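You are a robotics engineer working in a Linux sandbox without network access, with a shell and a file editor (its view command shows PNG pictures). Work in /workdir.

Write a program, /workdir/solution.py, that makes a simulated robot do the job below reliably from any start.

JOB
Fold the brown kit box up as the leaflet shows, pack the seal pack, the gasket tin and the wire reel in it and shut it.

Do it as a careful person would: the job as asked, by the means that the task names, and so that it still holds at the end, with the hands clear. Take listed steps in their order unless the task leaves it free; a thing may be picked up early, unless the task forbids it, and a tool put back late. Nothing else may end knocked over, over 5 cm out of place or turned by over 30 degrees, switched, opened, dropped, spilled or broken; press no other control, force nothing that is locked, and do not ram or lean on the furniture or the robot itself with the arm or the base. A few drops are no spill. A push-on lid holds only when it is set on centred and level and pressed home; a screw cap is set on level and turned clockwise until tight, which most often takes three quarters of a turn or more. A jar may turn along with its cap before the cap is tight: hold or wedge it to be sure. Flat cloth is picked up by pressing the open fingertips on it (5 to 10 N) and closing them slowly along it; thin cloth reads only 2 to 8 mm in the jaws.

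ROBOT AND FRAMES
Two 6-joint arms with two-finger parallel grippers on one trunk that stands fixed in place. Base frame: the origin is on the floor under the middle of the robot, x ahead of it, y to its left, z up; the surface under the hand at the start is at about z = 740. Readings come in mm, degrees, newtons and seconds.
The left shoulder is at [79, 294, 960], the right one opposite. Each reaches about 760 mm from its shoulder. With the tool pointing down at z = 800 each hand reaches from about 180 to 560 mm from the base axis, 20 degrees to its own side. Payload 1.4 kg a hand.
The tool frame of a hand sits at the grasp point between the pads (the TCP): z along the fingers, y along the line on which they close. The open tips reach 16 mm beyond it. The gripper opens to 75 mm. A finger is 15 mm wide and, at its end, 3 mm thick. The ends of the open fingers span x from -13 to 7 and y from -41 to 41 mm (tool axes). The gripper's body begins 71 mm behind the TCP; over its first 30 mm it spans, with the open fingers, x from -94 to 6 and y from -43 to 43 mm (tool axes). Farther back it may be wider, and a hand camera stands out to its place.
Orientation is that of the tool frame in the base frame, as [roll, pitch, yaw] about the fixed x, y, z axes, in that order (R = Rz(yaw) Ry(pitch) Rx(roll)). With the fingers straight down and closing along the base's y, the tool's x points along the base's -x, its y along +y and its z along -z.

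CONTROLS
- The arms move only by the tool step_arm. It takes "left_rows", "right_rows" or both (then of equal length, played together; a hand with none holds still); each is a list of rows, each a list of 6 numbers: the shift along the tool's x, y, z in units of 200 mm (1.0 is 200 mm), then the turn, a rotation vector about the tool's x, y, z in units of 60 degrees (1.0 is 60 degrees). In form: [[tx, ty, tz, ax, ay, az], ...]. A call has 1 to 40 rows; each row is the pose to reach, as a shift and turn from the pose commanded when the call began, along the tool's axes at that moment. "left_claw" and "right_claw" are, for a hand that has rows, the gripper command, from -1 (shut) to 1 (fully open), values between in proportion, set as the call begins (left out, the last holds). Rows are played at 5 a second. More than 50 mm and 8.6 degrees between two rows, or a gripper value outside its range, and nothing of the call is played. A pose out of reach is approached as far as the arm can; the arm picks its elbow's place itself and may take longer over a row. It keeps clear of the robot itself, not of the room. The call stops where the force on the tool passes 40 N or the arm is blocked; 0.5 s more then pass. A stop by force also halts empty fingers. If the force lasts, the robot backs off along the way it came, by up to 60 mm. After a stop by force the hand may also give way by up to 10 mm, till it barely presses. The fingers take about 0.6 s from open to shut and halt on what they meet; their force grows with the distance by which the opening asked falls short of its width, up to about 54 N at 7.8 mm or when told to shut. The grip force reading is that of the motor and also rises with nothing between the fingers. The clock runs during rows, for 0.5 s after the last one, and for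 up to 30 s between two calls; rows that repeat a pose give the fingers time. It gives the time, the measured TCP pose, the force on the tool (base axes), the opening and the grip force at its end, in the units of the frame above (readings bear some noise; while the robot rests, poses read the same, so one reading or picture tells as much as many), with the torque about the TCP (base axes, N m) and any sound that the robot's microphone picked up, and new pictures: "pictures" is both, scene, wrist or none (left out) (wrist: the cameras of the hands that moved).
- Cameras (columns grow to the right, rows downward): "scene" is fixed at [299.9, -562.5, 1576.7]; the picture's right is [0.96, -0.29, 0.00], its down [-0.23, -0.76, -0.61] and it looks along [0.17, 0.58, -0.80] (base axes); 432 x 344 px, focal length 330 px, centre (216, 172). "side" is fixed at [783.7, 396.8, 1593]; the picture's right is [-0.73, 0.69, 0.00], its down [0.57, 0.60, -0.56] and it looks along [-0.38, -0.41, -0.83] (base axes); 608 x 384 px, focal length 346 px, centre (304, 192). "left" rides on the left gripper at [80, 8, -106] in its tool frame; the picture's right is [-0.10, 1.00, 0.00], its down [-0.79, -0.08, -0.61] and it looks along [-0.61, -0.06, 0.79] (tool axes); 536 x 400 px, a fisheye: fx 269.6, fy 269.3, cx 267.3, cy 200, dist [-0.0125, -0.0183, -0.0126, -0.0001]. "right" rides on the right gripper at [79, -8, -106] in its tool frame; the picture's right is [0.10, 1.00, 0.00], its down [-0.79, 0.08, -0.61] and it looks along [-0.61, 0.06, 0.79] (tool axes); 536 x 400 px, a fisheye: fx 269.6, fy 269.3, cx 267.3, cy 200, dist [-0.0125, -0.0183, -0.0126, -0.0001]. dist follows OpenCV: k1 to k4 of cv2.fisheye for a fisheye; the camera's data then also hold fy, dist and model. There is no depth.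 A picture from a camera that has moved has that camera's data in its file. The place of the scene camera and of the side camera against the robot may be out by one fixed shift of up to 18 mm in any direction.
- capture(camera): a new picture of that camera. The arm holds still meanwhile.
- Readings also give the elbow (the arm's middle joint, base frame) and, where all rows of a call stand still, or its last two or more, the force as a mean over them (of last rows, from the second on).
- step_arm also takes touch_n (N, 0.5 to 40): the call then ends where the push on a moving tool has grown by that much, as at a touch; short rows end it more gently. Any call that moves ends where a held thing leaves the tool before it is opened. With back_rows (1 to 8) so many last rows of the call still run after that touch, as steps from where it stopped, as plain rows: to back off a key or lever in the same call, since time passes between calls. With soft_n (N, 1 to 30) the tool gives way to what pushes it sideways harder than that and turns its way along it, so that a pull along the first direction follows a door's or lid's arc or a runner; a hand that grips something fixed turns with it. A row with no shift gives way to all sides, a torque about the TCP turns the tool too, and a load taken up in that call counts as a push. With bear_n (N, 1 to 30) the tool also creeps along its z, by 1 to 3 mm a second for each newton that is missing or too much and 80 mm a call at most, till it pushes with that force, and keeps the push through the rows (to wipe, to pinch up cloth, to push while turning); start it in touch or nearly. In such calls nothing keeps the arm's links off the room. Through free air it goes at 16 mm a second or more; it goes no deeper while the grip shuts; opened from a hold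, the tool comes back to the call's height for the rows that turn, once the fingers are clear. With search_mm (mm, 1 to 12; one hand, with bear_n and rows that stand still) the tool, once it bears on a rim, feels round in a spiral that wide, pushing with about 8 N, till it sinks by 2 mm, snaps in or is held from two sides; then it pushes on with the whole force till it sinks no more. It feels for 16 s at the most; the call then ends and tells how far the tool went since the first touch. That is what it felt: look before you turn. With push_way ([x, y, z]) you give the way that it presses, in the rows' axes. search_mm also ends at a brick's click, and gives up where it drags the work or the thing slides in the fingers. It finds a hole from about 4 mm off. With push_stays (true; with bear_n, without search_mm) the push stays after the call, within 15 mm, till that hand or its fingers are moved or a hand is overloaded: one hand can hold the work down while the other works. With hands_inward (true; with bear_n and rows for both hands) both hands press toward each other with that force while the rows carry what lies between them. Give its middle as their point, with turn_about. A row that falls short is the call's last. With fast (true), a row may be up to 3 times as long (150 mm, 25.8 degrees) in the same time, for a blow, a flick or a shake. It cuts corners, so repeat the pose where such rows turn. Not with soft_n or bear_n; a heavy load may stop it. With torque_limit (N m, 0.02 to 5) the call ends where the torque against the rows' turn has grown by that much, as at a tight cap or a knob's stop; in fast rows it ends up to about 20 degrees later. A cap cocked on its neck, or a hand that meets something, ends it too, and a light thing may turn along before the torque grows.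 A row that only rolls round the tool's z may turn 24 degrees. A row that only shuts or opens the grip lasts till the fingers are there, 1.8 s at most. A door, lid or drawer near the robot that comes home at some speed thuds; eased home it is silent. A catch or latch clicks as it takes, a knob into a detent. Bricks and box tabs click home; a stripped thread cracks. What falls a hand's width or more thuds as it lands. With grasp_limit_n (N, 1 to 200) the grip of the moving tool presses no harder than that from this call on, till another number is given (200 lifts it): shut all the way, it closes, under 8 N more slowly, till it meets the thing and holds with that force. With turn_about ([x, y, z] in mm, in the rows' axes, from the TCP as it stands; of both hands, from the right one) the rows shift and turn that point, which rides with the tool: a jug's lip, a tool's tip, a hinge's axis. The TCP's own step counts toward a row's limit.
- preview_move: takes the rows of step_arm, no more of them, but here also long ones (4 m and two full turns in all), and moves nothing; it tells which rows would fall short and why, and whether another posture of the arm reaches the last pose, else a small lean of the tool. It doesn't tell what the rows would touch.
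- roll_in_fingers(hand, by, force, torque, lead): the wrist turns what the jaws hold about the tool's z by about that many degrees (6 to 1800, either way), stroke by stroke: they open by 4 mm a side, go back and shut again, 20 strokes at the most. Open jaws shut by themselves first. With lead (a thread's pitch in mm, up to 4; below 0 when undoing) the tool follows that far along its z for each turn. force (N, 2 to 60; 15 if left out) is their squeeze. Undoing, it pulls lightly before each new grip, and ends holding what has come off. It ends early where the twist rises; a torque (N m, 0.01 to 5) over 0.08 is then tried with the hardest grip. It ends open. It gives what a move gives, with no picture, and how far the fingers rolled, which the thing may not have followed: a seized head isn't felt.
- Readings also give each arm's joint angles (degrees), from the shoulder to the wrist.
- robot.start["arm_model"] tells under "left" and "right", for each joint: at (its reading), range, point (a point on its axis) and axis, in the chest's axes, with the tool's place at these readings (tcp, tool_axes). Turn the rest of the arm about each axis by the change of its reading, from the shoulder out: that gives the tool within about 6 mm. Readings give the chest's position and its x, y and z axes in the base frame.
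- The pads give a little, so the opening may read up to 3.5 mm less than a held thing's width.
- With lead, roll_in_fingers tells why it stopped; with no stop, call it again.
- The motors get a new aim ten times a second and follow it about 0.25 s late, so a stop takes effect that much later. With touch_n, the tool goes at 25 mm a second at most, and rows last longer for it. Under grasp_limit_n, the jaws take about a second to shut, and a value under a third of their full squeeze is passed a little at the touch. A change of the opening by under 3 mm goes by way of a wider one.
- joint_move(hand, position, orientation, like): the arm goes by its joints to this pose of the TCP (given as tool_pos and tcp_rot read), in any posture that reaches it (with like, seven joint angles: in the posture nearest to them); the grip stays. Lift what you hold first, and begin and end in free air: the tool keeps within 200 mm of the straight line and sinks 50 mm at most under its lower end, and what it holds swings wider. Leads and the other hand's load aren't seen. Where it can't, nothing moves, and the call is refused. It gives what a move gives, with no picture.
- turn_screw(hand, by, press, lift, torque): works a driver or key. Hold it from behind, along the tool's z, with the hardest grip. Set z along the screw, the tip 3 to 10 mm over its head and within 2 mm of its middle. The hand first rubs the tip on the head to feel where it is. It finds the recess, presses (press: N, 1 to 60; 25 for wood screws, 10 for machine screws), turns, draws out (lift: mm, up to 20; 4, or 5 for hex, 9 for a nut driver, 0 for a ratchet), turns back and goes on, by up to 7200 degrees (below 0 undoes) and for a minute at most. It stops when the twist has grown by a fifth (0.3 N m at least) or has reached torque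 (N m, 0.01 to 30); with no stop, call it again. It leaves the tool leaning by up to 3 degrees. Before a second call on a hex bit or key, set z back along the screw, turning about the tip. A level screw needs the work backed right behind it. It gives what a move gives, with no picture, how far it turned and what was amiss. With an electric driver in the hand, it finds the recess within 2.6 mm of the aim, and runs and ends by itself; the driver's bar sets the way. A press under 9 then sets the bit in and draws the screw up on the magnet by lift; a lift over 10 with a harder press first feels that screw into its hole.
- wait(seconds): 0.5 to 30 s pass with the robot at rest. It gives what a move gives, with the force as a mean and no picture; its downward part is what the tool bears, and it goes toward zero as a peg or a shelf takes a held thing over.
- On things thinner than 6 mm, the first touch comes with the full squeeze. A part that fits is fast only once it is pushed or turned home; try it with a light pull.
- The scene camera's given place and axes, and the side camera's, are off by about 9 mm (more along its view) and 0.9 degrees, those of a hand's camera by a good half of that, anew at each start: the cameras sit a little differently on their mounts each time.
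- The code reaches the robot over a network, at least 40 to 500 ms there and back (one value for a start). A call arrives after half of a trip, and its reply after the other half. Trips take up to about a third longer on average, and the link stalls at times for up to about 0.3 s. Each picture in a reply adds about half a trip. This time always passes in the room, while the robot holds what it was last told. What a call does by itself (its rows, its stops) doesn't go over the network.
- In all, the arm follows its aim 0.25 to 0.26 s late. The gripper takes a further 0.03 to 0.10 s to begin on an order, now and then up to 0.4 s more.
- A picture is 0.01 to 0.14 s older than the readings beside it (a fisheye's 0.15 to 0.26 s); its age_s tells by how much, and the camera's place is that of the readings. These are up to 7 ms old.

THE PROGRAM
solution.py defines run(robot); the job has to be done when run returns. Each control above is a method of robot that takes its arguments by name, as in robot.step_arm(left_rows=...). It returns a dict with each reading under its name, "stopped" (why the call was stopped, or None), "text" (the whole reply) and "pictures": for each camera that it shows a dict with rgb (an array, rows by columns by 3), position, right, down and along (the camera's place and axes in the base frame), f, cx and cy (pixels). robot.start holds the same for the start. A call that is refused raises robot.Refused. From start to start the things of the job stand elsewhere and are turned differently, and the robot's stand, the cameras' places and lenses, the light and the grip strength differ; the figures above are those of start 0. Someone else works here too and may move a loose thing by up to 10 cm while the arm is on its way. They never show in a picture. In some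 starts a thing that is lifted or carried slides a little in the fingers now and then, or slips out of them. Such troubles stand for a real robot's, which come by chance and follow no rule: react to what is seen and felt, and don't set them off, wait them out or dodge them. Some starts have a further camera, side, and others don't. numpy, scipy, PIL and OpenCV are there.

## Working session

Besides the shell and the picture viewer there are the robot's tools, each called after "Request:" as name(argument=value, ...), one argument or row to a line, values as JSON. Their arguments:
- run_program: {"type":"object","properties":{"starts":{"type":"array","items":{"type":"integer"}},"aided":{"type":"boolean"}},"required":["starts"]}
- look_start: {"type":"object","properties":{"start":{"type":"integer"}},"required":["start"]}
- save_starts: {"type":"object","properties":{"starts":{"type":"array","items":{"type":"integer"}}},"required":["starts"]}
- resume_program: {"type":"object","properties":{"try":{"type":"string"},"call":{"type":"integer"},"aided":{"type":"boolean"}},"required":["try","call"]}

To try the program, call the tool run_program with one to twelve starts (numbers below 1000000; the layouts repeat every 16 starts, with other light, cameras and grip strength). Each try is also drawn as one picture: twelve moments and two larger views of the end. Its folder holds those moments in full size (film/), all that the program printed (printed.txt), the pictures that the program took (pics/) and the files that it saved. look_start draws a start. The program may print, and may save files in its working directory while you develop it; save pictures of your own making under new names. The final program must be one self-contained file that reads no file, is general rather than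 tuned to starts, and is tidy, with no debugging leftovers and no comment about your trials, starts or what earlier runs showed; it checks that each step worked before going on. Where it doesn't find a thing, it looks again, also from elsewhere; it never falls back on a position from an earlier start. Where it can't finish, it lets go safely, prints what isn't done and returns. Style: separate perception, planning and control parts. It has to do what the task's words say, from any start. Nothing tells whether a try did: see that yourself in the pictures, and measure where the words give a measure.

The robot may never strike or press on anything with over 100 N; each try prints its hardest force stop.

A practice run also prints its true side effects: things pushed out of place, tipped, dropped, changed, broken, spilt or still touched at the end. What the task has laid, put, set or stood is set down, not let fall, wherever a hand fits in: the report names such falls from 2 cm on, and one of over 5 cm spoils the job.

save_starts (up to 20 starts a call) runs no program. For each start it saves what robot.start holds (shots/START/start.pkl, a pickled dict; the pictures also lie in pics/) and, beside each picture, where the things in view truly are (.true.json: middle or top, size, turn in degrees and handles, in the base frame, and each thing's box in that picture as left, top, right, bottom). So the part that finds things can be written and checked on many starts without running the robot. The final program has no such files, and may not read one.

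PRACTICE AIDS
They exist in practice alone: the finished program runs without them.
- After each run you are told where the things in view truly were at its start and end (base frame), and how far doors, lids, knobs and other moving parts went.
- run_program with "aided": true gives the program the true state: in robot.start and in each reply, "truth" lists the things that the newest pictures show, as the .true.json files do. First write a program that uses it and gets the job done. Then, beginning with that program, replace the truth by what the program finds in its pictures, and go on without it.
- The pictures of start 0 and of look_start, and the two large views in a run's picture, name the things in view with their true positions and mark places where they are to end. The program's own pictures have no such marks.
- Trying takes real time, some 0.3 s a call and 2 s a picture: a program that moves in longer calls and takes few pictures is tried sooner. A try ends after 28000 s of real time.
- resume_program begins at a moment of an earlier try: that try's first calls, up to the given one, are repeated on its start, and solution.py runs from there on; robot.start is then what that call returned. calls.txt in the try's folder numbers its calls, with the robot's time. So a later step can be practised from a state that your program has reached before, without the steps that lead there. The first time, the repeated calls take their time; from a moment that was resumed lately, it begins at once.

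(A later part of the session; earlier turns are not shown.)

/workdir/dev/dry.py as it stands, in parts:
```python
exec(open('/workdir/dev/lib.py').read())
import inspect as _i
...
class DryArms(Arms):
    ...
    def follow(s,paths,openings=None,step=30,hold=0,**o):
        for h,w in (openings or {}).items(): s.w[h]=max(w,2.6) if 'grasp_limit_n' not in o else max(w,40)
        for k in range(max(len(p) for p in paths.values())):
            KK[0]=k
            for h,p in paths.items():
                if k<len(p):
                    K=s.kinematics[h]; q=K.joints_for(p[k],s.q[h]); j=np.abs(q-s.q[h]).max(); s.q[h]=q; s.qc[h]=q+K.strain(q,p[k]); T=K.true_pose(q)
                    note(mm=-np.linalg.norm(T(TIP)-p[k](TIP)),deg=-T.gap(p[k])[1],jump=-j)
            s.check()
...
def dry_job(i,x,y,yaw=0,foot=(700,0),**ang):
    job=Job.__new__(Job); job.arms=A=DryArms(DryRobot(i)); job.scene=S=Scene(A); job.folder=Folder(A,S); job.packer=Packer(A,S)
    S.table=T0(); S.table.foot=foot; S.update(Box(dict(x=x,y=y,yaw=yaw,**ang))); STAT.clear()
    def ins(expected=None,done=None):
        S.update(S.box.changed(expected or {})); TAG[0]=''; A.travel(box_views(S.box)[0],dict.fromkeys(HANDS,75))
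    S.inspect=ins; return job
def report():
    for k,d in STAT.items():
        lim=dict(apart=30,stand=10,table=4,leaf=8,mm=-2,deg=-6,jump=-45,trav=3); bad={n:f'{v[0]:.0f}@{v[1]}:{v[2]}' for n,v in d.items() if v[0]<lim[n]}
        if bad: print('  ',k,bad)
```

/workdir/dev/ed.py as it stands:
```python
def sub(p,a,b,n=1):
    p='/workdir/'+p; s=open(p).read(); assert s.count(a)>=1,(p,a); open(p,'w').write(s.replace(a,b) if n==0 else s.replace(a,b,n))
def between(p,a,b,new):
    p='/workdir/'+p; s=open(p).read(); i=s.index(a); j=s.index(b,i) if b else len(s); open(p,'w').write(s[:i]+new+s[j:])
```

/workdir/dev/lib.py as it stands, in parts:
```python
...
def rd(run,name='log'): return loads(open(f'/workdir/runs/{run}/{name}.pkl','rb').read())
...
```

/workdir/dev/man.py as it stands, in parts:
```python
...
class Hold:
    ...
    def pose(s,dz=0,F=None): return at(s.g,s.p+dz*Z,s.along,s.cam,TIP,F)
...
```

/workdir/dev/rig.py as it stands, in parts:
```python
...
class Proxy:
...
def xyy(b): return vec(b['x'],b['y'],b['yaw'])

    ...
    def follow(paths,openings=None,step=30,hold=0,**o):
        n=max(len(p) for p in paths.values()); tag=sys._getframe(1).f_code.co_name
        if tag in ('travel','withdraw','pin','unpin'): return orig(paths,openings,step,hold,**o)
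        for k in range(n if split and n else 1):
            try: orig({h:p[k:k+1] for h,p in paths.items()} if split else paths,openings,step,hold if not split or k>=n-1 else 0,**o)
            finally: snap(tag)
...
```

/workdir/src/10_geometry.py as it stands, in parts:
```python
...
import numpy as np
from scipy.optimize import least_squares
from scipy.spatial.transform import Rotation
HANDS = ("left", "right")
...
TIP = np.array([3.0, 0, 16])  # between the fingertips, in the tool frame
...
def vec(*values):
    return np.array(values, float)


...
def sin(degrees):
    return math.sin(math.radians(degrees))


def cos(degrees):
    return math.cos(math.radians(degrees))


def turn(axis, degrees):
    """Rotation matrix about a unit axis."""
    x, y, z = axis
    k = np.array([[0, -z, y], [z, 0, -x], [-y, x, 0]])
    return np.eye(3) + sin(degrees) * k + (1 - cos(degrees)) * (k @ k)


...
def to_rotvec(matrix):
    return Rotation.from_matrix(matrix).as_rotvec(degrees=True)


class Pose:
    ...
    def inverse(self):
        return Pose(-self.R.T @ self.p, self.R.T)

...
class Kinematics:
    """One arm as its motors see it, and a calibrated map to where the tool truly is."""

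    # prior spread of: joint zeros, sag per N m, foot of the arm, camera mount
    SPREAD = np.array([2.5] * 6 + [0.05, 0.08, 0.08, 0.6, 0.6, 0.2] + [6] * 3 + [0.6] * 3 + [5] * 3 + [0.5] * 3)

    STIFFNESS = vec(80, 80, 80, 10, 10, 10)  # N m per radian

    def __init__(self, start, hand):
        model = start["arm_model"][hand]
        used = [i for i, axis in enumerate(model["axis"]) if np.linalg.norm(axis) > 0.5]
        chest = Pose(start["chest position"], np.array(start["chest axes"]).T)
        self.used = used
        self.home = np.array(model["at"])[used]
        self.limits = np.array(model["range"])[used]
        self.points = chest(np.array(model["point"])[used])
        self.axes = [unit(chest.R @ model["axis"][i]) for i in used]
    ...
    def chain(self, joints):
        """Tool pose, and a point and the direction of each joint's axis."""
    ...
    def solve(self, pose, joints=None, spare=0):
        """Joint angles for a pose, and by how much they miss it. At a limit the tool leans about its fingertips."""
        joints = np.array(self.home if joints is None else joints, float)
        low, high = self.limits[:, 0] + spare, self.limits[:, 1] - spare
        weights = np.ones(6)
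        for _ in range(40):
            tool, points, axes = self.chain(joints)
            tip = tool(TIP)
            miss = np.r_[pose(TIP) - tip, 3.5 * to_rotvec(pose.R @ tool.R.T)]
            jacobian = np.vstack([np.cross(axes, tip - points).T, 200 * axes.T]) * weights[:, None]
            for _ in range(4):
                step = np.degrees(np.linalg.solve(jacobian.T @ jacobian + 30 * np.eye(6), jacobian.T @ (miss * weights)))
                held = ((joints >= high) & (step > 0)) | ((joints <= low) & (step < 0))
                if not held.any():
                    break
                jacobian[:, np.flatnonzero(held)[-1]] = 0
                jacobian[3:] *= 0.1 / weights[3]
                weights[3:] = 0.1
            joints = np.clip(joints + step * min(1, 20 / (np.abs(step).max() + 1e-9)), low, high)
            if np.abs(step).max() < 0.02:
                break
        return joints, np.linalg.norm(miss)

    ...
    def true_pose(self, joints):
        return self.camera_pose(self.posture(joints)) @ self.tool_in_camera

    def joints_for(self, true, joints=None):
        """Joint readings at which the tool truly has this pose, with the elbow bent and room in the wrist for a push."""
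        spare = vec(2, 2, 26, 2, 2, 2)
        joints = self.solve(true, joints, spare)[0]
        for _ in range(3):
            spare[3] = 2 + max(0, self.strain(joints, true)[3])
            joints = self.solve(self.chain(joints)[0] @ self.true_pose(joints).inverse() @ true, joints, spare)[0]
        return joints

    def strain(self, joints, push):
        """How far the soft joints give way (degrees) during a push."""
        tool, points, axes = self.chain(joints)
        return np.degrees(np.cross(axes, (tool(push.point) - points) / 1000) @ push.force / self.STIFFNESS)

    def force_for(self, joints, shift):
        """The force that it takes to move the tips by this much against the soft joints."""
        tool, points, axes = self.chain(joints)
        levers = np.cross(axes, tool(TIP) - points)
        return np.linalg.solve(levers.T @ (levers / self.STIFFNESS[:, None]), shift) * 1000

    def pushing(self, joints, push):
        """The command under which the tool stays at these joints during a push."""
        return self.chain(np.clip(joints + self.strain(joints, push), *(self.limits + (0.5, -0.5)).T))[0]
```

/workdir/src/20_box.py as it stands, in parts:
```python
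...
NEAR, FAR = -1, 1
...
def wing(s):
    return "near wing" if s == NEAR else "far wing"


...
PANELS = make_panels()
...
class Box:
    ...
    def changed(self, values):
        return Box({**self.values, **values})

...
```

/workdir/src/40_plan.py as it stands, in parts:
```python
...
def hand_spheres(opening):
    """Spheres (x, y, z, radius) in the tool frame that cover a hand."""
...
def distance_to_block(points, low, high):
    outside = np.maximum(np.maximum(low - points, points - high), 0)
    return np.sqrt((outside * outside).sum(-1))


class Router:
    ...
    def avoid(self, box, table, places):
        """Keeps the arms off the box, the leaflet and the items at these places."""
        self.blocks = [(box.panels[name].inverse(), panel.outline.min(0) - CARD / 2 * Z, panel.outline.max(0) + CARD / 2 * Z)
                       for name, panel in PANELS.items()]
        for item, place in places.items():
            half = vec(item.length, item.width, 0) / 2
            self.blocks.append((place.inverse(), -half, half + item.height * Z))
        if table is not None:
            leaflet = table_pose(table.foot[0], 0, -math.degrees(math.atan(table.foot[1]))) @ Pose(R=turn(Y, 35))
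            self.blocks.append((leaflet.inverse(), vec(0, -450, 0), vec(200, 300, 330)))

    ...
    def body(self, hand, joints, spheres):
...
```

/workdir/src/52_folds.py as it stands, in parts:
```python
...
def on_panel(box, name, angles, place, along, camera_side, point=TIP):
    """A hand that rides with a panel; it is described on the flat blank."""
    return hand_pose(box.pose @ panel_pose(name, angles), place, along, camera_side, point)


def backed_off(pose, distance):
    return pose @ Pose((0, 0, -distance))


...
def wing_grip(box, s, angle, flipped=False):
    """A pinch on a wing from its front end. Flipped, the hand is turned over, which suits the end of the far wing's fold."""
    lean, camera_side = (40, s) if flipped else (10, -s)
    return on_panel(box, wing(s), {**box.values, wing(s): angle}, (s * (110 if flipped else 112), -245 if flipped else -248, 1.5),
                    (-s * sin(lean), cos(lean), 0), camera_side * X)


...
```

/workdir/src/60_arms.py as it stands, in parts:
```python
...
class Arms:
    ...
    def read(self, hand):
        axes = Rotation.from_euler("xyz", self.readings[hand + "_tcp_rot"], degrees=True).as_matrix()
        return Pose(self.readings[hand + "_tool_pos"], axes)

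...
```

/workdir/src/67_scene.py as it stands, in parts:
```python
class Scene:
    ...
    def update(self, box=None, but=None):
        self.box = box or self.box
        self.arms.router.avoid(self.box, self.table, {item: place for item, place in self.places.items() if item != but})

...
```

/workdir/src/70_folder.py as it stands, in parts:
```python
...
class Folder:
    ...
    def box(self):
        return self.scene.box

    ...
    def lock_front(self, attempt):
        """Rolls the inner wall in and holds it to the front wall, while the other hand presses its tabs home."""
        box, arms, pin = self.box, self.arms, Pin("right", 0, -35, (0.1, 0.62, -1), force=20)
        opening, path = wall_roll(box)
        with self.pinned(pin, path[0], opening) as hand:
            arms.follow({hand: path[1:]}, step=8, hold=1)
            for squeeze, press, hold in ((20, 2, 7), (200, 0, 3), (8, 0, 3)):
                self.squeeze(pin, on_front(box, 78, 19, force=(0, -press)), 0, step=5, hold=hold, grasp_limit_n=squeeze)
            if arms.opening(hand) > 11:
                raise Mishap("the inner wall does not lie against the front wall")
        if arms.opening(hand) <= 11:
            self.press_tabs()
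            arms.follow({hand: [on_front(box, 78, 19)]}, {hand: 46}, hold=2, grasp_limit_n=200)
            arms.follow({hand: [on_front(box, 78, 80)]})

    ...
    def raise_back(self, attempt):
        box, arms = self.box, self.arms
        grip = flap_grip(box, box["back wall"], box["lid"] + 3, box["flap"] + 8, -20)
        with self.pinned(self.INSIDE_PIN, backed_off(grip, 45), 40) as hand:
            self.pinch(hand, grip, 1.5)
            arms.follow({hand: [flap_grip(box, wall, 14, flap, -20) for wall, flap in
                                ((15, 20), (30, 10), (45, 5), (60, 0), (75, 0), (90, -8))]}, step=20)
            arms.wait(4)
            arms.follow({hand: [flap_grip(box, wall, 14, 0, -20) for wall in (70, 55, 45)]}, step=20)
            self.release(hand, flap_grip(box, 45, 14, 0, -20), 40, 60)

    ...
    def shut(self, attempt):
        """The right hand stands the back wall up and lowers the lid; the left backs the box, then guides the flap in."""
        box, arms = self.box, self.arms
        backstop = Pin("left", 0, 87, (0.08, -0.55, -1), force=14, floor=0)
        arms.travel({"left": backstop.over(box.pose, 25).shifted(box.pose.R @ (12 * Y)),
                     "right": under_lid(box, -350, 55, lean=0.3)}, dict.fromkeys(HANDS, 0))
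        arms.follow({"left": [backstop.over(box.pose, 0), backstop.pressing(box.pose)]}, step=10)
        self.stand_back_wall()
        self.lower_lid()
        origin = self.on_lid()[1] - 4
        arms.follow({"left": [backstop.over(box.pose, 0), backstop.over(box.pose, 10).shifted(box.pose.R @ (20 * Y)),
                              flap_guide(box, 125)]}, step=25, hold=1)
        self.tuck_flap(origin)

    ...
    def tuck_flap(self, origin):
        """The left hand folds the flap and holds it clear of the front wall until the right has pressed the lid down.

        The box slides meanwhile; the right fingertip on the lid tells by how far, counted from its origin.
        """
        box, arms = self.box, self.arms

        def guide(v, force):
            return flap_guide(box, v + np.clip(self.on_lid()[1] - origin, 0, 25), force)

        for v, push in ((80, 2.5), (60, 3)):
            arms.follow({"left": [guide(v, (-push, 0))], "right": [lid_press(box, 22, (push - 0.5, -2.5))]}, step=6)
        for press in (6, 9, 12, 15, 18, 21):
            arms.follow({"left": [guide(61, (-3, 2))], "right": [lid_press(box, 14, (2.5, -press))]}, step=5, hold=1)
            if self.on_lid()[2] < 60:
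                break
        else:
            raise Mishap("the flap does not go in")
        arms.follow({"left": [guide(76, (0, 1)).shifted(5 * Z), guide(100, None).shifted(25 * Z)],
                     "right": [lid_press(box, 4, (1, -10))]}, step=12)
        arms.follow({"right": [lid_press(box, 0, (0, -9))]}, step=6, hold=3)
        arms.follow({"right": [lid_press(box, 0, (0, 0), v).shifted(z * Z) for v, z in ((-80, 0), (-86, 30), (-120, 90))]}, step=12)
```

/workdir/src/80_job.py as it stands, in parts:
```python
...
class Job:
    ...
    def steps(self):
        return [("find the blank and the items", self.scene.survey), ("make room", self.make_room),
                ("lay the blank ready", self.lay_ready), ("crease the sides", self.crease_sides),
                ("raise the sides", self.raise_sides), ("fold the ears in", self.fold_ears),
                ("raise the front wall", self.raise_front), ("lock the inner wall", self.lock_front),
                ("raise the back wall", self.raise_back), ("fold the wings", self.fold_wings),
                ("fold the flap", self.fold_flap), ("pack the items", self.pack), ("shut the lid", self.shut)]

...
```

```bash
cd /workdir; for s in 1 6 7 9 13 15; do echo "-- $s"; sed -n '/== 12/,$p' runs/064_start$s/dev.txt | grep -E 'tuck_flap|^\[' | cut -c1-170 | sed -e 's/nW9. //;s/fW9. //;s/tuck_flap //' | grep -v 'LID9[0-9] FL8. d.*F\[[^]]*\]$' ; done; for s in 6 7 9 13 15 4; do grep -E ' squeeze | lock_front ' runs/064_start$s/dev.txt | head -3 | cut -c1-110; done
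```

```text
-- 1
  T25 [464] BW90 LID66 FL72 nW88 d [-2.  8. -2.] z0 [-24.  74.] L [ 1. 93. 64.] w0 F[-1.  3. -1.] R [ -6. -54.  53.] w72 F[-2. -3.  2.]
  T26 [466] BW90 LID63 FL100 nW88 d [-1.  9. -2.] z0 [-24.  75.] L [ 1. 76. 62.] w0 F[-0.  3. -2.] R [ -6. -53.  55.] w72 F[ 0. -4.  5.]
  T27 [468] BW90 LID63 FL106 d [ 0. 11. -2.] z0 [-22.  74.] L [ 2. 74. 63.] w0 F[-2.  4. -3.] R [ -5. -54.  57.] w72 F[-2. -5.  9.]
  T28 [470] BW90 LID64 FL108 d [ 0. 11. -2.] z0 [-22.  72.] L [ 2. 74. 63.] w0 F[ 0.  3. -4.] R [ -6. -54.  56.] w72 F[-1. -5. 11.]
  T29 [472] BW86 LID80 FL110 nW88 d [ 0. 11. -2.] z0 [-23.  62.] L [ 1. 73. 63.] w0 F[ 1.  2. -3.] R [ -5. -56.  46.] w72 F[ 1. -2. 12.]
  T30 [474] BW86 LID82 FL107 nW88 d [ 0. 11. -2.] z0 [-24.  58.] L [ 1. 75. 63.] w0 F[-1.  4. -3.] R [ -6. -56.  43.] w72 F[ 1. -2. 14.]
  T31 [476] BW90 LID93 FL88 nW88 d [-2. 11. -2.] z0 [-21.  47.] L [  2. 109.  89.] w0 F[1. 0. 0.] R [ -6. -56.  37.] w72 F[-0. -1.  9.]
  T32 [478] BW90 LID93 FL88 nW88 d [-2. 11. -2.] z0 [-21.  47.] L [  2. 110.  88.] w0 F[ 0.  0. -1.] R [ -6. -56.  40.] w72 F[-1. -2.  9.]
[485] t1154 n2 q0.63 at 456,31,0.2 err -7.7,-10.6,-0.8 BW=89/88 LID=87/95 FL=85/85 nBE=86/90
-- 6
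  T20 [438] BW90 LID67 FL70 nW89 d [-1.  9. -1.] z0 [-24.  74.] L [-0. 94. 63.] w0 F[ 1.  2. -2.] R [ -5. -53.  53.] w72 F[-0. -5.  6.]
  T21 [440] BW90 LID63 FL100 nW89 d [-1. 11. -1.] z0 [-23.  77.] L [-1. 76. 62.] w0 F[-1.  4. -2.] R [ -4. -52.  56.] w72 F[-1. -4.  5.]
  T22 [442] BW90 LID62 FL113 nW89 d [ 1. 20. -1.] z0 [-16.  77.] L [ 1. 75. 63.] w0 F[-1.  3. -3.] R [ -2. -47.  59.] w72 F[-0. -5. 10.]
  T23 [444] BW90 LID65 FL113 nW89 d [ 1. 20.  0.] z0 [-15.  73.] L [ 1. 78. 63.] w0 F[-0.  2. -3.] R [ -2. -47.  56.] w72 F[-0. -3. 11.]
  T24 [446] BW88 LID71 FL113 nW89 d [ 1. 20.  0.] z0 [-17.  70.] L [ 0. 78. 63.] w0 F[ 0.  1. -3.] R [ -2. -49.  53.] w72 F[ 0. -2. 11.]
  T25 [448] BW86 LID80 FL110 nW89 d [ 1. 19.  0.] z0 [-19.  63.] L [ 0. 79. 63.] w0 F[ 0.  4. -3.] R [ -2. -51.  47.] w72 F[ 0. -2. 13.]
  T26 [450] BW86 LID84 FL105 nW89 d [ 1. 18.  0.] z0 [-19.  59.] L [ 0. 82. 60.] w0 F[ 0.  5. -4.] R [ -3. -51.  43.] w72 F[ 1. -2. 15.]
  T27 [452] BW90 LID92 FL88 nW89 d [-2. 14.  0.] z0 [-19.  50.] L [ -2. 115.  88.] w0 F[-0. -1.  0.] R [ -5. -53.  39.] w72 F[-0. -2.  9.]
  T28 [454] BW90 LID92 FL88 nW89 d [-2. 14.  0.] z0 [-19.  49.] L [ -2. 115.  88.] w0 F[1. 1. 0.] R [ -4. -54.  41.] w72 F[-0. -2.  9.]
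  T29 [456] BW88 LID95 FL85 nW89 d [-2. 14.  0.] z0 [-51. 136.] L [ -2. 115.  88.] w0 F[ 1. -1.  0.] R [ -1. -86. 127.] w72 F[-0. -0. -0.]
[461] t1036 n2 q0.70 at 411,47,4.2 err -8.9,13.8,1.2 BW=92/88 LID=84/95 FL=54/85 nBE=85/90 fBE=86/90
-- 7
  T20 [441] BW90 LID68 FL72 d [-1.  6. -1.] z0 [-24.  74.] L [-1. 91. 62.] w0 F[ 1.  3. -1.] R [ -5. -53.  54.] w72 F[-3. -4.  4.]
  T21 [443] BW90 LID65 FL105 d [ 0.  8. -1.] z0 [-23.  77.] L [-1. 70. 61.] w0 F[ 2.  2. -2.] R [ -4. -52.  57.] w72 F[-1. -5.  5.]
  T22 [445] BW90 LID65 FL113 d [ 1. 12.  0.] z0 [-19.  75.] L [-1. 69. 62.] w0 F[-1.  2. -3.] R [ -3. -51.  58.] w72 F[-0. -5. 10.]
  T23 [447] BW90 LID69 FL112 d [ 1. 12.  0.] z0 [-18.  71.] L [-2. 73. 60.] w0 F[-1.  4. -2.] R [ -3. -50.  54.] w72 F[-1. -3. 10.]
  T24 [449] BW86 LID81 FL109 d [ 1. 12.  0.] z0 [-21.  62.] L [-2. 74. 60.] w0 F[-0.  2. -4.] R [ -3. -54.  46.] w72 F[ 1. -3. 11.]
[462] t1286 n2 q0.66 at 435,27,-1.9 err -2.1,-10.2,-1.9 BW=89/88 LID=87/94 FL=72/85 nBE=85/90 fBE=86/90
-- 9
  T21 [486] BW90 LID67 FL71 d [-1.  6. -1.] z0 [-24.  73.] L [-1. 92. 62.] w0 F[-1.  4. -2.] R [ -4. -53.  53.] w72 F[-1. -5.  6.]
  T22 [488] BW90 LID64 FL101 d [-1.  9. -1.] z0 [-22.  77.] L [-1. 75. 61.] w0 F[ 0.  4. -2.] R [ -4. -52.  56.] w72 F[ 1. -4.  4.]
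  T23 [490] BW90 LID63 FL107 d [ 0. 13. -1.] z0 [-19.  75.] L [-0. 74. 63.] w0 F[-1.  2. -3.] R [ -2. -51.  58.] w72 F[-1. -5. 10.]
  T24 [492] BW90 LID69 FL112 d [ 1. 13. -1.] z0 [-18.  69.] L [-1. 75. 62.] w0 F[ 1.  2. -3.] R [ -3. -50.  52.] w72 F[-1. -4. 10.]
  T25 [494] BW86 LID80 FL110 d [ 0. 13. -1.] z0 [-21.  62.] L [-1. 75. 62.] w0 F[ 0.  3. -3.] R [ -3. -53.  46.] w72 F[-0. -2.  9.]
  T26 [496] BW86 LID81 FL109 d [ 0. 13. -1.] z0 [-22.  60.] L [-1. 75. 62.] w0 F[-0.  4. -3.] R [ -4. -54.  44.] w72 F[-0. -2. 13.]
[507] t1182 n2 q0.67 at 423,30,-4.9 err -9.9,-5.6,-0.9 BW=89/88 LID=87/94 FL=85/85 nBE=85/90 fBE=86/90
-- 13
  T21 [412] BW90 LID65 FL71 d [-1. 11. -2.] z0 [-23.  74.] L [-1. 95. 62.] w0 F[-2.  4. -0.] R [ -5. -53.  54.] w72 F[-3. -5.  6.]
  T22 [414] BW90 LID60 FL105 d [ 1. 14. -2.] z0 [-22.  78.] L [-0. 75. 62.] w0 F[-1.  2. -1.] R [ -4. -51.  57.] w72 F[-2. -5.  5.]
  T23 [416] BW90 LID60 FL114 d [ 2. 19. -2.] z0 [-18.  77.] L [ 1. 73. 63.] w0 F[ 2.  2. -2.] R [ -3. -49.  59.] w72 F[-0. -5.  8.]
  T24 [418] BW90 LID64 FL114 d [ 2. 19. -2.] z0 [-17.  73.] L [ 1. 76. 62.] w0 F[ 0.  3. -3.] R [ -3. -48.  56.] w72 F[-1. -5. 11.]
  T25 [420] BW87 LID74 FL113 d [ 2. 19. -2.] z0 [-18.  67.] L [ 0. 78. 62.] w0 F[ 0.  3. -4.] R [ -3. -50.  51.] w72 F[ 0. -4. 10.]
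  T26 [422] BW86 LID81 FL109 d [ 2. 19. -2.] z0 [-20.  60.] L [ 0. 80. 61.] w0 F[-0.  3. -3.] R [ -4. -52.  44.] w72 F[ 0. -1. 12.]
  T27 [424] BW86 LID81 FL109 d [ 2. 18. -2.] z0 [-20.  59.] L [ 0. 80. 60.] w0 F[ 1.  4. -4.] R [ -5. -53.  43.] w73 F[ 1. -2. 15.]
[435] t1124 n2 q0.67 at 405,49,-3.8 err -17.3,-0.8,0.2 BW=89/88 LID=86/94 FL=80/86 nBE=85/89
-- 15
  T21 [422] BW90 LID68 FL79 d [ 1.  8. -2.] z0 [-24.  73.] L [-2. 90. 62.] w0 F[ 0.  3. -1.] R [ -4. -53.  53.] w72 F[-3. -3.  3.]
  T22 [424] BW90 LID66 FL106 d [ 2. 10. -2.] z0 [-22.  76.] L [-2. 73. 61.] w0 F[-2.  3. -1.] R [ -3. -52.  55.] w72 F[-2. -4.  5.]
  T23 [426] BW90 LID66 FL112 d [ 3. 14. -2.] z0 [-19.  74.] L [-1. 74. 61.] w0 F[ 1.  3. -3.] R [ -1. -50.  57.] w72 F[-1. -5.  8.]
  T24 [428] BW90 LID69 FL112 d [ 3. 14. -2.] z0 [-18.  71.] L [-1. 76. 61.] w0 F[-1.  3. -4.] R [ -1. -50.  54.] w72 F[-0. -4. 11.]
  T25 [430] BW86 LID82 FL108 d [ 3. 14. -2.] z0 [-20.  62.] L [-1. 78. 61.] w0 F[-0.  3. -3.] R [ -1. -53.  46.] w72 F[ 1. -3. 12.]
  T26 [432] BW87 LID85 FL103 d [ 3. 14. -2.] z0 [-21.  58.] L [-0. 80. 60.] w0 F[ 0.  4. -4.] R [ -1. -53.  43.] w72 F[ 1. -2. 14.]
[443] t1188 n2 q0.65 at 411,25,-5.0 err -7.2,0.3,1.0 BW=89/88 LID=87/94 FL=73/85 nBE=85/90 fBE=85/90
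  T0 [263] lock_front FW91 WT98 IW26 nFE93 nS91 d [0. 0. 0.] z0 L [32. 70. 29.] w52 F[ 1. -0.  5.] R [ -1. -38
  T1 [265] squeeze FW90 WT98 IW58 nFE90 nS91 d [0. 0. 0.] z0 L [33. 75. 21.] w22 F[-1.  1.  0.] R [ -1. -38.  
  T2 [267] squeeze FW90 WT72 IW108 nFE90 nS88 d [0. 0. 0.] z0 L [32. 79. 24.] w8 F[ 2. -0.  2.] R [ -1. -38.  
  T0 [258] lock_front FW91 WT99 IW28 nFE93 nS91 d [0. 0. 0.] z0 L [32. 69. 28.] w52 F[-0. -1.  4.] R [ -1. -38
  T1 [260] squeeze FW90 WT97 IW61 nFE90 nS91 d [0. 0. 0.] z0 L [33. 74. 19.] w22 F[0. 1. 2.] R [ -1. -38.   0.
  T2 [262] squeeze FW90 WT72 IW108 nFE90 nS88 d [0. 0. 0.] z0 L [32. 79. 21.] w9 F[ 2. -2.  2.] R [ -1. -38.  
  T0 [298] lock_front FW90 WT94 IW40 nFE93 nS90 d [0. 0. 0.] z0 L [32. 71. 22.] w52 F[-0. -1.  3.] R [ -5. -40
  T1 [300] squeeze FW89 WT96 IW63 nFE90 nS90 d [0. 0. 0.] z0 L [32. 75. 15.] w24 F[-2.  2.  0.] R [ -5. -40.  
  T2 [302] squeeze FW90 WT72 IW109 nFE90 nS88 d [0. 0. 0.] z0 L [31. 79. 17.] w9 F[-0.  1. -1.] R [ -4. -41.  
  T0 [235] lock_front FW90 WT92 IW41 nFE93 nS90 d [0. 0. 0.] z0 L [31. 72. 23.] w52 F[-1.  0.  4.] R [ -5. -39
  T1 [237] squeeze FW89 WT95 IW65 nFE90 nS90 d [0. 0. 0.] z0 L [32. 76. 17.] w22 F[ 3. -0.  1.] R [ -5. -39.  
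  T2 [239] squeeze FW90 WT72 IW109 nFE90 nS88 d [ 1.  0. -1.] z0 L [31. 80. 19.] w9 F[ 2. -0.  0.] R [ -5. -39
  T0 [245] lock_front FW91 WT98 IW33 nFE92 nS91 d [0. 0. 0.] z0 L [32. 71. 26.] w52 F[-2.  1.  4.] R [  1. -37
  T1 [247] squeeze FW89 WT96 IW63 nFE90 nS90 d [0. 0. 0.] z0 L [33. 74. 18.] w23 F[ 4. -1.  2.] R [  1. -37.  
  T2 [249] squeeze FW90 WT71 IW109 nFE90 nS88 d [0. 0. 0.] z0 L [32. 79. 20.] w9 F[ 1. -1.  1.] R [  1. -37.  
  T0 [248] lock_front FW90 WT98 IW30 nFE92 nS90 d [0. 0. 0.] z0 L [32. 70. 28.] w52 F[-0. -0.  4.] R [-10. -41
  T1 [250] squeeze FW90 WT97 IW60 nFE90 nS90 d [0. 0. 0.] z0 L [32. 73. 18.] w23 F[-2.  1.  1.] R [-10. -41.  
  T2 [252] squeeze FW90 WT70 IW110 nFE90 nS88 d [0. 0. 0.] z0 L [32. 78. 21.] w9 F[1. 0. 1.] R [-10. -41.  -4.
```

```bash
cd /workdir; cat > /tmp/p.py <<'E'
exec(open('/workdir/dev/ed.py').read())
between('src/10_geometry.py','    def joints_for(self','    def strain(self','''    def joints_for(self, true, joints=None):
        """Joint readings at which the tool truly has this pose, as far as the joints' ranges allow."""
        joints = self.solve(true, joints, self.SPARE)[0]
        for _ in range(3):
            spare = self.spare(joints, true)
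            joints = self.solve(self.chain(joints)[0] @ self.true_pose(joints).inverse() @ true, joints, spare)[0]
        return joints

    def spare(self, joints, push):
        """How far the readings keep from the ends of their ranges, so that the elbow is bent and the wrist can push.

        The arm truly stands tilted about its tool, which may stretch the elbow and bend the wrist more than is read.
        """
        tool, points, axes = self.chain(joints)
        tilt = to_rotvec(self.true_pose(joints).R @ tool.R.T) * (1, 1, 0)
        jacobian = np.vstack([np.cross(axes, tool.p - points).T, 200 * axes.T])
        more = np.linalg.solve(jacobian.T @ jacobian + 30 * np.eye(6), jacobian[3:].T @ (200 * tilt))
        squares = 2 * joints[2] * more[2]
        elbow = math.sqrt(max(joints[2] ** 2 + squares, self.LEAST_ELBOW ** 2))
        spare = self.SPARE.copy()
        spare[2] = max(spare[2], math.sqrt(self.LEAST_ELBOW ** 2 + max(0, -squares)) - self.limits[2, 0])
        spare[3] += max(0, self.strain(joints, push)[3], more[3] + (joints[2] + more[2] - elbow) / 2 - 1)
        return spare

''')
sub('src/10_geometry.py','''    STIFFNESS = vec(80, 80, 80, 10, 10, 10)  # N m per radian
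''','''    STIFFNESS = vec(80, 80, 80, 10, 10, 10)  # N m per radian
    SPARE, LEAST_ELBOW = vec(2, 2, 26, 2, 2, 2), 20  # degrees
''')
sub('src/40_plan.py','turn(Y, 35))','turn(Y, 29))')
sub('src/40_plan.py','vec(200, 300, 330)','vec(200, 300, 310)')
sub('src/70_folder.py','((20, 2, 7), (200, 0, 3), (8, 0, 3))','((20, 4, 7), (200, 1.5, 3), (8, 0, 3))')
sub('src/70_folder.py','''        for press in (6, 9, 12, 15, 18, 21):
            arms.follow({"left": [guide(61, (-3, 2))],''','''        for press, push in ((6, 3), (9, 3), (12, 3), (15, 3), (18, 2.4), (21, 1.8)):
            arms.follow({"left": [guide(61, (-push, 2))],''')
E
python3 /tmp/p.py; cat > /tmp/a.py <<'E'
exec(open('/workdir/dev/lib.py').read())
for run,at in (('064_start4','at_301'),('064_start15','state_9'),('064_start1','state_9'),('064_start6','state_9')):
    job,k,c,T=rd(run,at); S=job.scene; A=job.arms; box=S.box; R=A.router; K=A.kinematics['right']; S.update()
    print(run,'box',xyy(box),box['back wall']+box['lid'])
    for ang,lean in ((0,10),(0,-10),(0,-20),(20,0),(20,-10),(40,10),(40,0),(70,10)):
        g=on_panel(box, wing(FAR), {**box.values, wing(FAR): ang}, (112,-248,1.5),(-sin(lean), cos(lean), 0), -X)
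        for P in (backed_off(g,70),g)[ang>0:]:
            q=K.joints_for(P); sp=hand_spheres(45); b=R.body('right',q,sp)
            fr,lo,hi=R.blocks[-1]; d=distance_to_block(fr(b[0]),lo,hi)-b[1]; T=K.true_pose(q)
            fr,lo,hi=R.blocks[list(PANELS).index('flap')]; df=distance_to_block(fr(b[0]),lo,hi)-b[1]
            print('   ',ang,lean,q.round(),'leaf %.0f flap %.0f'%(d.min(),df.min()),'tip',(T(TIP)-P(TIP)).round(),'rot',to_rotvec(P.R.T@T.R).round(),K.spare(q,P)[2:4])
E
python3 /tmp/a.py; sed -n 1,75p src/20_box.py
```

```text
064_start4 box [418.2  23.4  -1.9] 60.34522483267565
    0 10 [ 1. 54. 41. 75. 59. 41.] leaf 57 flap 25 tip [-8. -1.  1.] rot [ -6. -13.  38.] [37.4 14.1]
    0 10 [ 8. 59. 41. 73. 67. 45.] leaf 37 flap 12 tip [-8. -2.  2.] rot [  4. -10.  39.] [39.1 15.7]
    0 -10 [ 5. 43. 58. 61. 62. 10.] leaf 82 flap 26 tip [-0. -0.  0.] rot [ 0. -0.  0.] [37.2 10.5]
    0 -10 [ 9. 47. 64. 49. 63. 15.] leaf 47 flap 21 tip [-0. -0. -0.] rot [ 0. -0. -0.] [38.  10.6]
    0 -20 [ 5. 28. 83. 40. 64. 16.] leaf 111 flap 18 tip [-0. -0. -0.] rot [ 0. -0. -0.] [36.9  8.7]
    0 -20 [ 9. 36. 83. 29. 66. 20.] leaf 66 flap 2 tip [-0. -0. -0.] rot [ 0. -0. -0.] [37.8  9.6]
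    20 0 [11. 57. 42. 67. 61. -7.] leaf 42 flap 32 tip [-0. -0. -0.] rot [ 0. -2. -0.] [40.  16.3]
    20 -10 [10. 46. 64. 48. 60. -3.] leaf 54 flap 21 tip [-0. -0. -0.] rot [ 0. -0. -0.] [38.1 10.7]
    40 10 [ 14.  56.  42.  72.  59. -46.] leaf 83 flap 26 tip [-4. -2.  1.] rot [ -2. -10. -21.] [40.5 16.4]
    40 0 [ 13.  56.  42.  68.  61. -24.] leaf 62 flap 34 tip [-0. -0.  0.] rot [ 0. -1. -0.] [40.5 16.6]
    70 10 [ 20.  53.  44.  72.  70. -50.] leaf 101 flap 38 tip [0. 0. 0.] rot [ 2. -1. -0.] [41.7 17.1]
064_start15 box [414.5  17.    0.1] 46.95347886214245
    0 10 [-9. 68. 28. 86. 41. -5.] leaf 37 flap 47 tip [-2. -0.  0.] rot [ -5. -16.   0.] [26.  2.]
    0 10 [-5. 76. 28. 86. 33. -9.] leaf -3 flap 30 tip [-4. -1.  1.] rot [-13.  -9.  -1.] [26.  2.]
    0 -10 [-9. 50. 58. 67. 45. -1.] leaf 66 flap 29 tip [ 0.  0. -0.] rot [-0. -0. -0.] [26.  2.]
    0 -10 [-3. 53. 65. 52. 46.  7.] leaf 28 flap 21 tip [0. 0. 0.] rot [-0. -0. -0.] [26.  2.]
    0 -20 [-9. 36. 85. 42. 46.  8.] leaf 95 flap 21 tip [-0. -0.  0.] rot [-0. -0. -0.] [26.  2.]
    0 -20 [-3. 43. 85. 29. 48. 15.] leaf 48 flap 2 tip [ 0. -0.  0.] rot [-0. -0. -0.] [26.  2.]
    20 0 [ -0.  67.  35.  79.  46. -19.] leaf 17 flap 34 tip [ 0.  0. -0.] rot [-0.  0.  0.] [26.  2.]
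    20 -10 [ -2.  52.  66.  52.  43. -11.] leaf 34 flap 20 tip [0. 0. 0.] rot [-0. -0. -0.] [26.  2.]
    40 10 [  4.  67.  29.  86.  52. -37.] leaf 33 flap 40 tip [-0.  0. -0.] rot [ 3. -4. -0.] [26.  2.]
    40 0 [  2.  60.  45.  75.  46. -36.] leaf 37 flap 33 tip [ 0.  0. -0.] rot [-0.  0.  0.] [26.  2.]
    70 10 [  7.  54.  50.  77.  55. -63.] leaf 72 flap 38 tip [ 0.  0. -0.] rot [-0. -0.  0.] [26.  2.]
064_start1 box [456.1  21.6   1.2] 52.501878741733506
    0 10 [-3. 64. 28. 69. 49. 10.] leaf 140 flap 46 tip [-1.  0. -0.] rot [ -3. -27.   0.] [26.   3.3]
    0 10 [ 2. 70. 28. 68. 50. 11.] leaf 112 flap 21 tip [-0.  0. -0.] rot [ -2. -20.   0.] [26.   3.1]
    0 -10 [-2. 63. 28. 75. 52.  7.] leaf 155 flap 28 tip [-0.  0. -0.] rot [-0. -2.  0.] [26.  3.]
    0 -10 [ 2. 69. 28. 68. 53. 11.] leaf 114 flap 21 tip [0. 0. 0.] rot [-0. -0. -0.] [26.   3.4]
    0 -20 [-2. 44. 65. 48. 53. 12.] leaf 179 flap 21 tip [0. 0. 0.] rot [-0. -0. -0.] [26.   2.2]
    0 -20 [ 3. 51. 65. 38. 55. 18.] leaf 134 flap 2 tip [0. 0. 0.] rot [-0. -0. -0.] [26.   2.7]
    20 0 [ 4. 68. 28. 68. 51. -7.] leaf 122 flap 21 tip [-0.  0. -0.] rot [ 2. -9. -0.] [26.   3.1]
    20 -10 [ 4. 67. 30. 67. 49. -7.] leaf 121 flap 20 tip [0. 0. 0.] rot [-0. -0. -0.] [26.   2.7]
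    40 10 [  8.  65.  28.  71.  57. -27.] leaf 143 flap 28 tip [-0. -0. -0.] rot [  8. -14.  -1.] [26.   3.4]
    40 0 [  7.  66.  28.  71.  52. -27.] leaf 140 flap 24 tip [-0. -0. -0.] rot [ 4. -6. -1.] [26.   2.8]
    70 10 [ 12.  63.  28.  78.  61. -55.] leaf 168 flap 37 tip [-0. -0. -0.] rot [ 5. -4. -1.] [26.   3.5]
064_start6 box [416.2  30.1   5.4] 50.286431053049604
    0 10 [-3. 65. 28. 77. 51. -0.] leaf 120 flap 47 tip [-1.  0. -0.] rot [  0. -24.   0.] [26.  2.]
    0 10 [ 2. 71. 28. 77. 51. -0.] leaf 88 flap 25 tip [-0.  0. -0.] rot [  0. -17.  -0.] [26.  2.]
    0 -10 [-4. 63. 31. 81. 51. -4.] leaf 133 flap 29 tip [ 0.  0. -0.] rot [0. 0. 0.] [26.  2.]
    0 -10 [ 1. 62. 44. 65. 51.  3.] leaf 94 flap 21 tip [-0. -0. -0.] rot [0. 0. 0.] [26.  2.]
    0 -20 [-4. 42. 71. 50. 51.  4.] leaf 162 flap 22 tip [-0. -0. -0.] rot [0. 0. 0.] [26.  2.]
    0 -20 [ 1. 48. 72. 39. 53. 10.] leaf 114 flap 2 tip [-0. -0. -0.] rot [0. 0. 0.] [26.  2.]
    20 0 [  4.  69.  28.  78.  51. -18.] leaf 94 flap 26 tip [-0.  0. -0.] rot [ 2. -6. -0.] [26.  2.]
    20 -10 [  3.  61.  45.  65.  48. -16.] leaf 99 flap 20 tip [-0. -0. -0.] rot [0. 0. 0.] [26.  2.]
    40 10 [  8.  66.  28.  80.  57. -37.] leaf 113 flap 33 tip [-0. -0. -0.] rot [  7. -10.  -1.] [26.  2.]
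    40 0 [  6.  67.  28.  81.  51. -37.] leaf 110 flap 28 tip [-0.  0. -0.] rot [ 2. -3. -0.] [26.  2.]
    70 10 [ 11.  63.  30.  86.  61. -65.] leaf 141 flap 38 tip [-0. -0. -0.] rot [ 3. -1. -0.] [26.  2.]
# ---------------------------------------------------------------- the box

# Box frame: origin on the table under the middle of the base; u away from the robot, v from the lid to the front wall.
CARD = 3.0
NEAR, FAR = -1, 1
FRONT, BACK = 1, -1


class Panel:
    """A stiff piece of the blank: its outline when flat (anticlockwise), and the crease that joins it to its parent."""

    def __init__(self, parent, outline, crease=(0, 0), outward=(0, 1)):
        self.parent = parent
        self.outline = np.array([(u, v, CARD / 2) for u, v in outline])
        self.crease = vec(*crease, CARD / 2)
        self.axis = np.cross(vec(*outward, 0), Z)
        self.rim, self.rim_normals = rim_points(self.outline, 5)
        hull = self.outline[cv2.convexHull(self.outline[:, :2].astype(np.float32), returnPoints=False)[:, 0]]
        self.normals = np.array([unit(np.cross(b - a, Z)) for a, b in zip(hull, np.roll(hull, -1, 0))])
        self.extents = (self.normals * hull).sum(1)

    def fold(self, angle):
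        R = turn(self.axis, angle)
        return Pose(self.crease - R @ self.crease, R)

    def covers(self, points):
        return (points @ self.normals.T < self.extents).all(-1)


def rim_points(outline, spacing):
    """Points along the sides of a level polygon, and the outward direction at each."""
    points, normals = [], []
    for a, b in zip(outline, np.roll(outline, -1, 0)):
        count = round(np.linalg.norm(b - a) / spacing)
        points += [a + (b - a) * (k + 0.5) / count for k in range(count)]
        normals += [unit(np.cross(b - a, Z))] * count
    return np.array(points), np.array(normals)


def mirrored(half):
    return half + [(-u, v) for u, v in reversed(half)]


def side(s):
    return "near side" if s == NEAR else "far side"


def ear(s, t):
    return ("near " if s == NEAR else "far ") + ("front ear" if t == FRONT else "back ear")


def wing(s):
    return "near wing" if s == NEAR else "far wing"


def make_panels():
    panels = {
        "base": Panel(None, mirrored([(86.5, -81.5), (86.5, 81.5)])),
        "front wall": Panel("base", mirrored([(86.5, 81.5), (86.5, 130.4)]), (0, 81.5), (0, 1)),
        "wall top": Panel("front wall", mirrored([(84.5, 130.4), (84.5, 137.4)]), (0, 130.4), (0, 1)),
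        "inner wall": Panel("wall top", mirrored([(83.5, 137.4), (80.5, 184.5), (65, 184.5), (64, 187.3), (30, 187.3),
                                                  (29, 184.5)]), (0, 137.4), (0, 1)),
        "back wall": Panel("base", mirrored([(86.5, -130.5), (86.5, -81.5)]), (0, -81.5), (0, -1)),
        "lid": Panel("back wall", mirrored([(82, -283.5), (82, -130.5)]), (0, -130.5), (0, -1)),
        "flap": Panel("lid", mirrored([(64, -323.5), (77, -283.5)]), (0, -283.5), (0, -1)),
    }
    for s in (NEAR, FAR):
        def on_side(points):
            return [(s * u, v) for u, v in points][::s]
        panels[side(s)] = Panel("base", on_side([(86.5, -78.2), (135.5, -78.2), (135.5, 78.2), (86.5, 78.2)]),
                                (s * 86.5, 0), (s, 0))
        panels[ear(s, FRONT)] = Panel(side(s), on_side([(89, 78.2), (133.5, 78.2), (133.5, 117.5), (123, 137.3),
                                                        (89, 137.3)]), (0, 78.2), (0, 1))
        panels[ear(s, BACK)] = Panel(side(s), on_side([(89, -135.5), (123, -135.5), (133.3, -114), (133.3, -78.2),
                                                       (89, -78.2)]), (0, -78.2), (0, -1))
```

```bash
cd /workdir; cat > /tmp/p.py <<'E'
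exec(open('/workdir/dev/ed.py').read())
sub('src/52_folds.py','''    lean, camera_side = (40, s) if flipped else (10, -s)
''','''    lean, camera_side = (40, s) if flipped else (10 if s == NEAR else np.interp(angle, (0, 30, 75), (-12, -7, 10)), -s)
''')
E
python3 /tmp/p.py; cat > dev/dry2.py <<'E'
exec(open('/workdir/dev/dry.py').read())
def dry_from(run,state='state_3',kin=None):
    j=rd(run,state)[0]; i=int(run.split('start')[1])%16
    job=dry_job(i,0,0); A=job.arms; S=job.scene
    for h in HANDS:
        src=(rd(kin[h],state)[0] if kin else j).arms.kinematics[h]; K=A.kinematics[h]; K.errors,K.mount,K.tool_in_camera=src.errors,src.mount,src.tool_in_camera
    S.table=j.scene.table; S.places=j.scene.places; S.update(j.scene.box); A.clicks=0
    job.folder.press_tabs_=job.folder.press_tabs
    def pt(): job.folder.press_tabs_(); A.clicks=2
    job.folder.press_tabs=pt
    return job
def dry_all(job,ks=(3,4,5,6,7,8,9,10,12)):
    A=job.arms; S=job.scene; o=A.opening
    for k in ks:
        A.opening=(lambda h: min(o(h),9) if A.w[h]<=40 else o(h)) if k==7 else o
        if k==4: job.drag_to=lambda g: S.update(S.box.changed(dict(x=g.p[0],y=g.p[1],yaw=0)))
        try: job.steps()[k][1]()
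        except Failed as e: print('failed',k,e)
    report()
E
cat > /tmp/a.py <<'E'
exec(open('/workdir/dev/dry2.py').read())
for run,kin in eval(sys.argv[1]):
    job=dry_from(run,kin=kin); print(run,kin,xyy(job.scene.box),job.scene.table.foot); dry_all(job)
E
ls -d runs/*start11; (python3 /tmp/a.py "[('064_start4',None),('064_start15',None)]" > /tmp/o1 2>&1 &  python3 /tmp/a.py "[('060_start11',None),('064_start1',dict(left='064_start13',right='064_start4'))]" > /tmp/o2 2>&1; wait); cat /tmp/o1 /tmp/o2
```

```text
runs/054_start11
runs/055_start11
runs/056_start11
runs/057_start11
runs/060_start11
064_start4 None [418.7  13.3   0.2] (np.float64(592.4000000000001), np.float64(0.1600000000000003))
  MISHAP ('the flap does not go in',) ['tuck_flap:288', 'shut:243', 'attempt:24', 'improve:33']
   ? {'apart': '28@0:t3/13', 'trav': '-5@0:t0/13'}
   crease_sides {'mm': '-3@108:3', 'deg': '-13@108:5'}
   raise_side {'apart': '27@127:0'}
   raise_back {'deg': '-10@199:5'}
   fold_wing {'deg': '-25@212:goal'}
   shut {'trav': '-2@235:t16/18'}
064_start15 None [377.2  15.1  -2.7] (np.float64(538.0), np.float64(-0.0799999999999999))
  MISHAP ('the flap does not go in',) ['tuck_flap:288', 'shut:243', 'attempt:24', 'improve:33']
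   ? {'apart': '29@0:t3/13', 'stand': '5@0:t0/13', 'trav': '-5@0:t0/13'}
   crease_sides {'stand': '5@107:t16/17'}
   raise_side {'apart': '27@127:0', 'stand': '-9@124:0', 'trav': '-9@123:t12/13'}
   fold_ear {'leaf': '7@137:0'}
   fold_wing {'deg': '-26@212:goal', 'stand': '8@213:0'}
   shut {'trav': '-3@235:t17/19'}
060_start11 None [389.2   6.6   1.8] (np.float64(553.8), np.float64(0.1400000000000003))
  MISHAP ('the flap does not go in',) ['tuck_flap:288', 'shut:243', 'attempt:24', 'improve:33']
   ? {'apart': '29@0:t3/12', 'trav': '-5@0:t0/13'}
   raise_side {'apart': '27@127:0', 'stand': '4@124:0'}
   fold_wing {'deg': '-27@212:goal', 'stand': '10@213:0', 'leaf': '1@214:0'}
   shut {'leaf': '2@238:1', 'trav': '-3@235:t17/19'}
064_start1 {'left': '064_start13', 'right': '064_start4'} [455.3   3.    0.5] (np.float64(696.0), np.float64(1.6653345369377348e-16))
  MISHAP ('the flap does not go in',) ['tuck_flap:288', 'shut:243', 'attempt:24', 'improve:33']
   ? {'trav': '-5@0:t0/10'}
   crease_sides {'deg': '-20@108:5'}
   raise_side {'apart': '27@127:0'}
   fold_ear {'deg': '-11@138:6'}
   raise_back {'deg': '-13@199:5'}
   fold_wing {'mm': '-2@215:1', 'deg': '-29@212:goal'}
   shut {'trav': '-3@235:t16/18'}
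```

```bash
cd /workdir; cat > /tmp/p.py <<'E'
exec(open('/workdir/dev/ed.py').read())
between('src/10_geometry.py','        weights = np.ones(6)\n','            joints = np.clip(joints + step *','''        weights, damping = np.ones(6), 5.5 * np.eye(6)
        for _ in range(40):
            tool, points, axes = self.chain(joints)
            tip = tool(TIP)
            miss = np.r_[pose(TIP) - tip, 3.5 * to_rotvec(pose.R @ tool.R.T)]
            jacobian = np.vstack([np.cross(axes, tip - points).T, 200 * axes.T])
            step = np.degrees(np.linalg.solve(jacobian.T @ jacobian + damping ** 2, jacobian.T @ miss))
            if (((joints > high - 0.1) & (step > 0)) | ((joints < low + 0.1) & (step < 0))).any():
                weights[3:] = 0.1
            if weights[3] < 1:
                step = np.degrees(lsq_linear(np.vstack([jacobian * weights[:, None], damping]), np.r_[miss * weights, np.zeros(6)],
                                             np.radians([low - joints, high - joints]), "bvls").x)
''')
sub('src/10_geometry.py','import least_squares','import least_squares, lsq_linear')
E
python3 /tmp/p.py; sed -i 's/deg=-T.gap(p\[k\])\[1\],/deg=-T.gap(p[k])[1],twist=-abs(to_rotvec(T.R.T@p[k].R)[2]),/; s/deg=-6,/deg=-6,twist=-4,/' dev/dry.py; time (python3 /tmp/a.py "[('064_start4',None),('064_start15',None)]" > /tmp/o1 2>&1 &  python3 /tmp/a.py "[('060_start11',None),('064_start1',dict(left='064_start13',right='064_start4'))]" > /tmp/o2 2>&1; wait); cat /tmp/o1 /tmp/o2 | grep -v MISH; sed -n '108p;212,215p;199p' src/70_folder.py
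```

```text
064_start4 None [418.7  13.3   0.2] (np.float64(592.4000000000001), np.float64(0.1600000000000003))
   ? {'apart': '28@0:t3/13', 'trav': '-5@0:t0/13'}
   crease_sides {'deg': '-13@108:5'}
   raise_side {'apart': '27@127:0'}
   raise_back {'deg': '-10@199:5'}
   fold_wing {'deg': '-25@212:goal', 'twist': '-17@213:0'}
   shut {'trav': '-2@235:t16/18'}
064_start15 None [377.2  15.1  -2.7] (np.float64(538.0), np.float64(-0.0799999999999999))
   ? {'apart': '29@0:t3/13', 'stand': '5@0:t0/13', 'trav': '-5@0:t0/13'}
   crease_sides {'stand': '5@107:t16/17'}
   raise_side {'apart': '27@127:0', 'stand': '-9@124:0', 'trav': '-9@123:t12/13'}
   fold_ear {'leaf': '7@137:0'}
   fold_wing {'deg': '-26@212:goal', 'stand': '8@213:0', 'twist': '-16@213:0'}
   shut {'trav': '-3@235:t17/19'}
060_start11 None [389.2   6.6   1.8] (np.float64(553.8), np.float64(0.1400000000000003))
   ? {'apart': '29@0:t3/12', 'trav': '-5@0:t0/13'}
   raise_side {'apart': '27@127:0', 'stand': '4@124:0'}
   fold_wing {'deg': '-27@212:goal', 'stand': '10@213:0', 'leaf': '1@214:0', 'twist': '-18@213:0'}
   shut {'leaf': '2@238:1', 'trav': '-3@235:t17/19'}
064_start1 {'left': '064_start13', 'right': '064_start4'} [455.3   3.    0.5] (np.float64(696.0), np.float64(1.6653345369377348e-16))
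   ? {'trav': '-5@0:t0/10'}
   crease_sides {'deg': '-20@108:5'}
   raise_side {'apart': '27@127:0'}
   fold_ear {'deg': '-11@138:6'}
   raise_back {'deg': '-13@199:5'}
   fold_wing {'deg': '-29@212:goal', 'twist': '-21@213:0'}
   shut {'trav': '-3@235:t16/18'}
            arms.follow({hand: [lid_lever(box, s, angle, lean, 2.5) for angle in np.linspace(8, top, 6)]}, step=15)
            arms.follow({hand: [flap_grip(box, wall, 14, flap, -20) for wall, flap in
        with self.pinned(self.INSIDE_PIN, backed_off(entry, 70), 45 if now < 60 else 36) as hand:
            arms.follow({hand: [entry]}, step=15)
            self.pinch(hand, grip(now))
            arms.follow({hand: [grip(angle) for angle in np.linspace(now, top, 8)[1:]]}, step=13)
real	1m50.784s
user	3m25.702s
sys	0m0.968s
```

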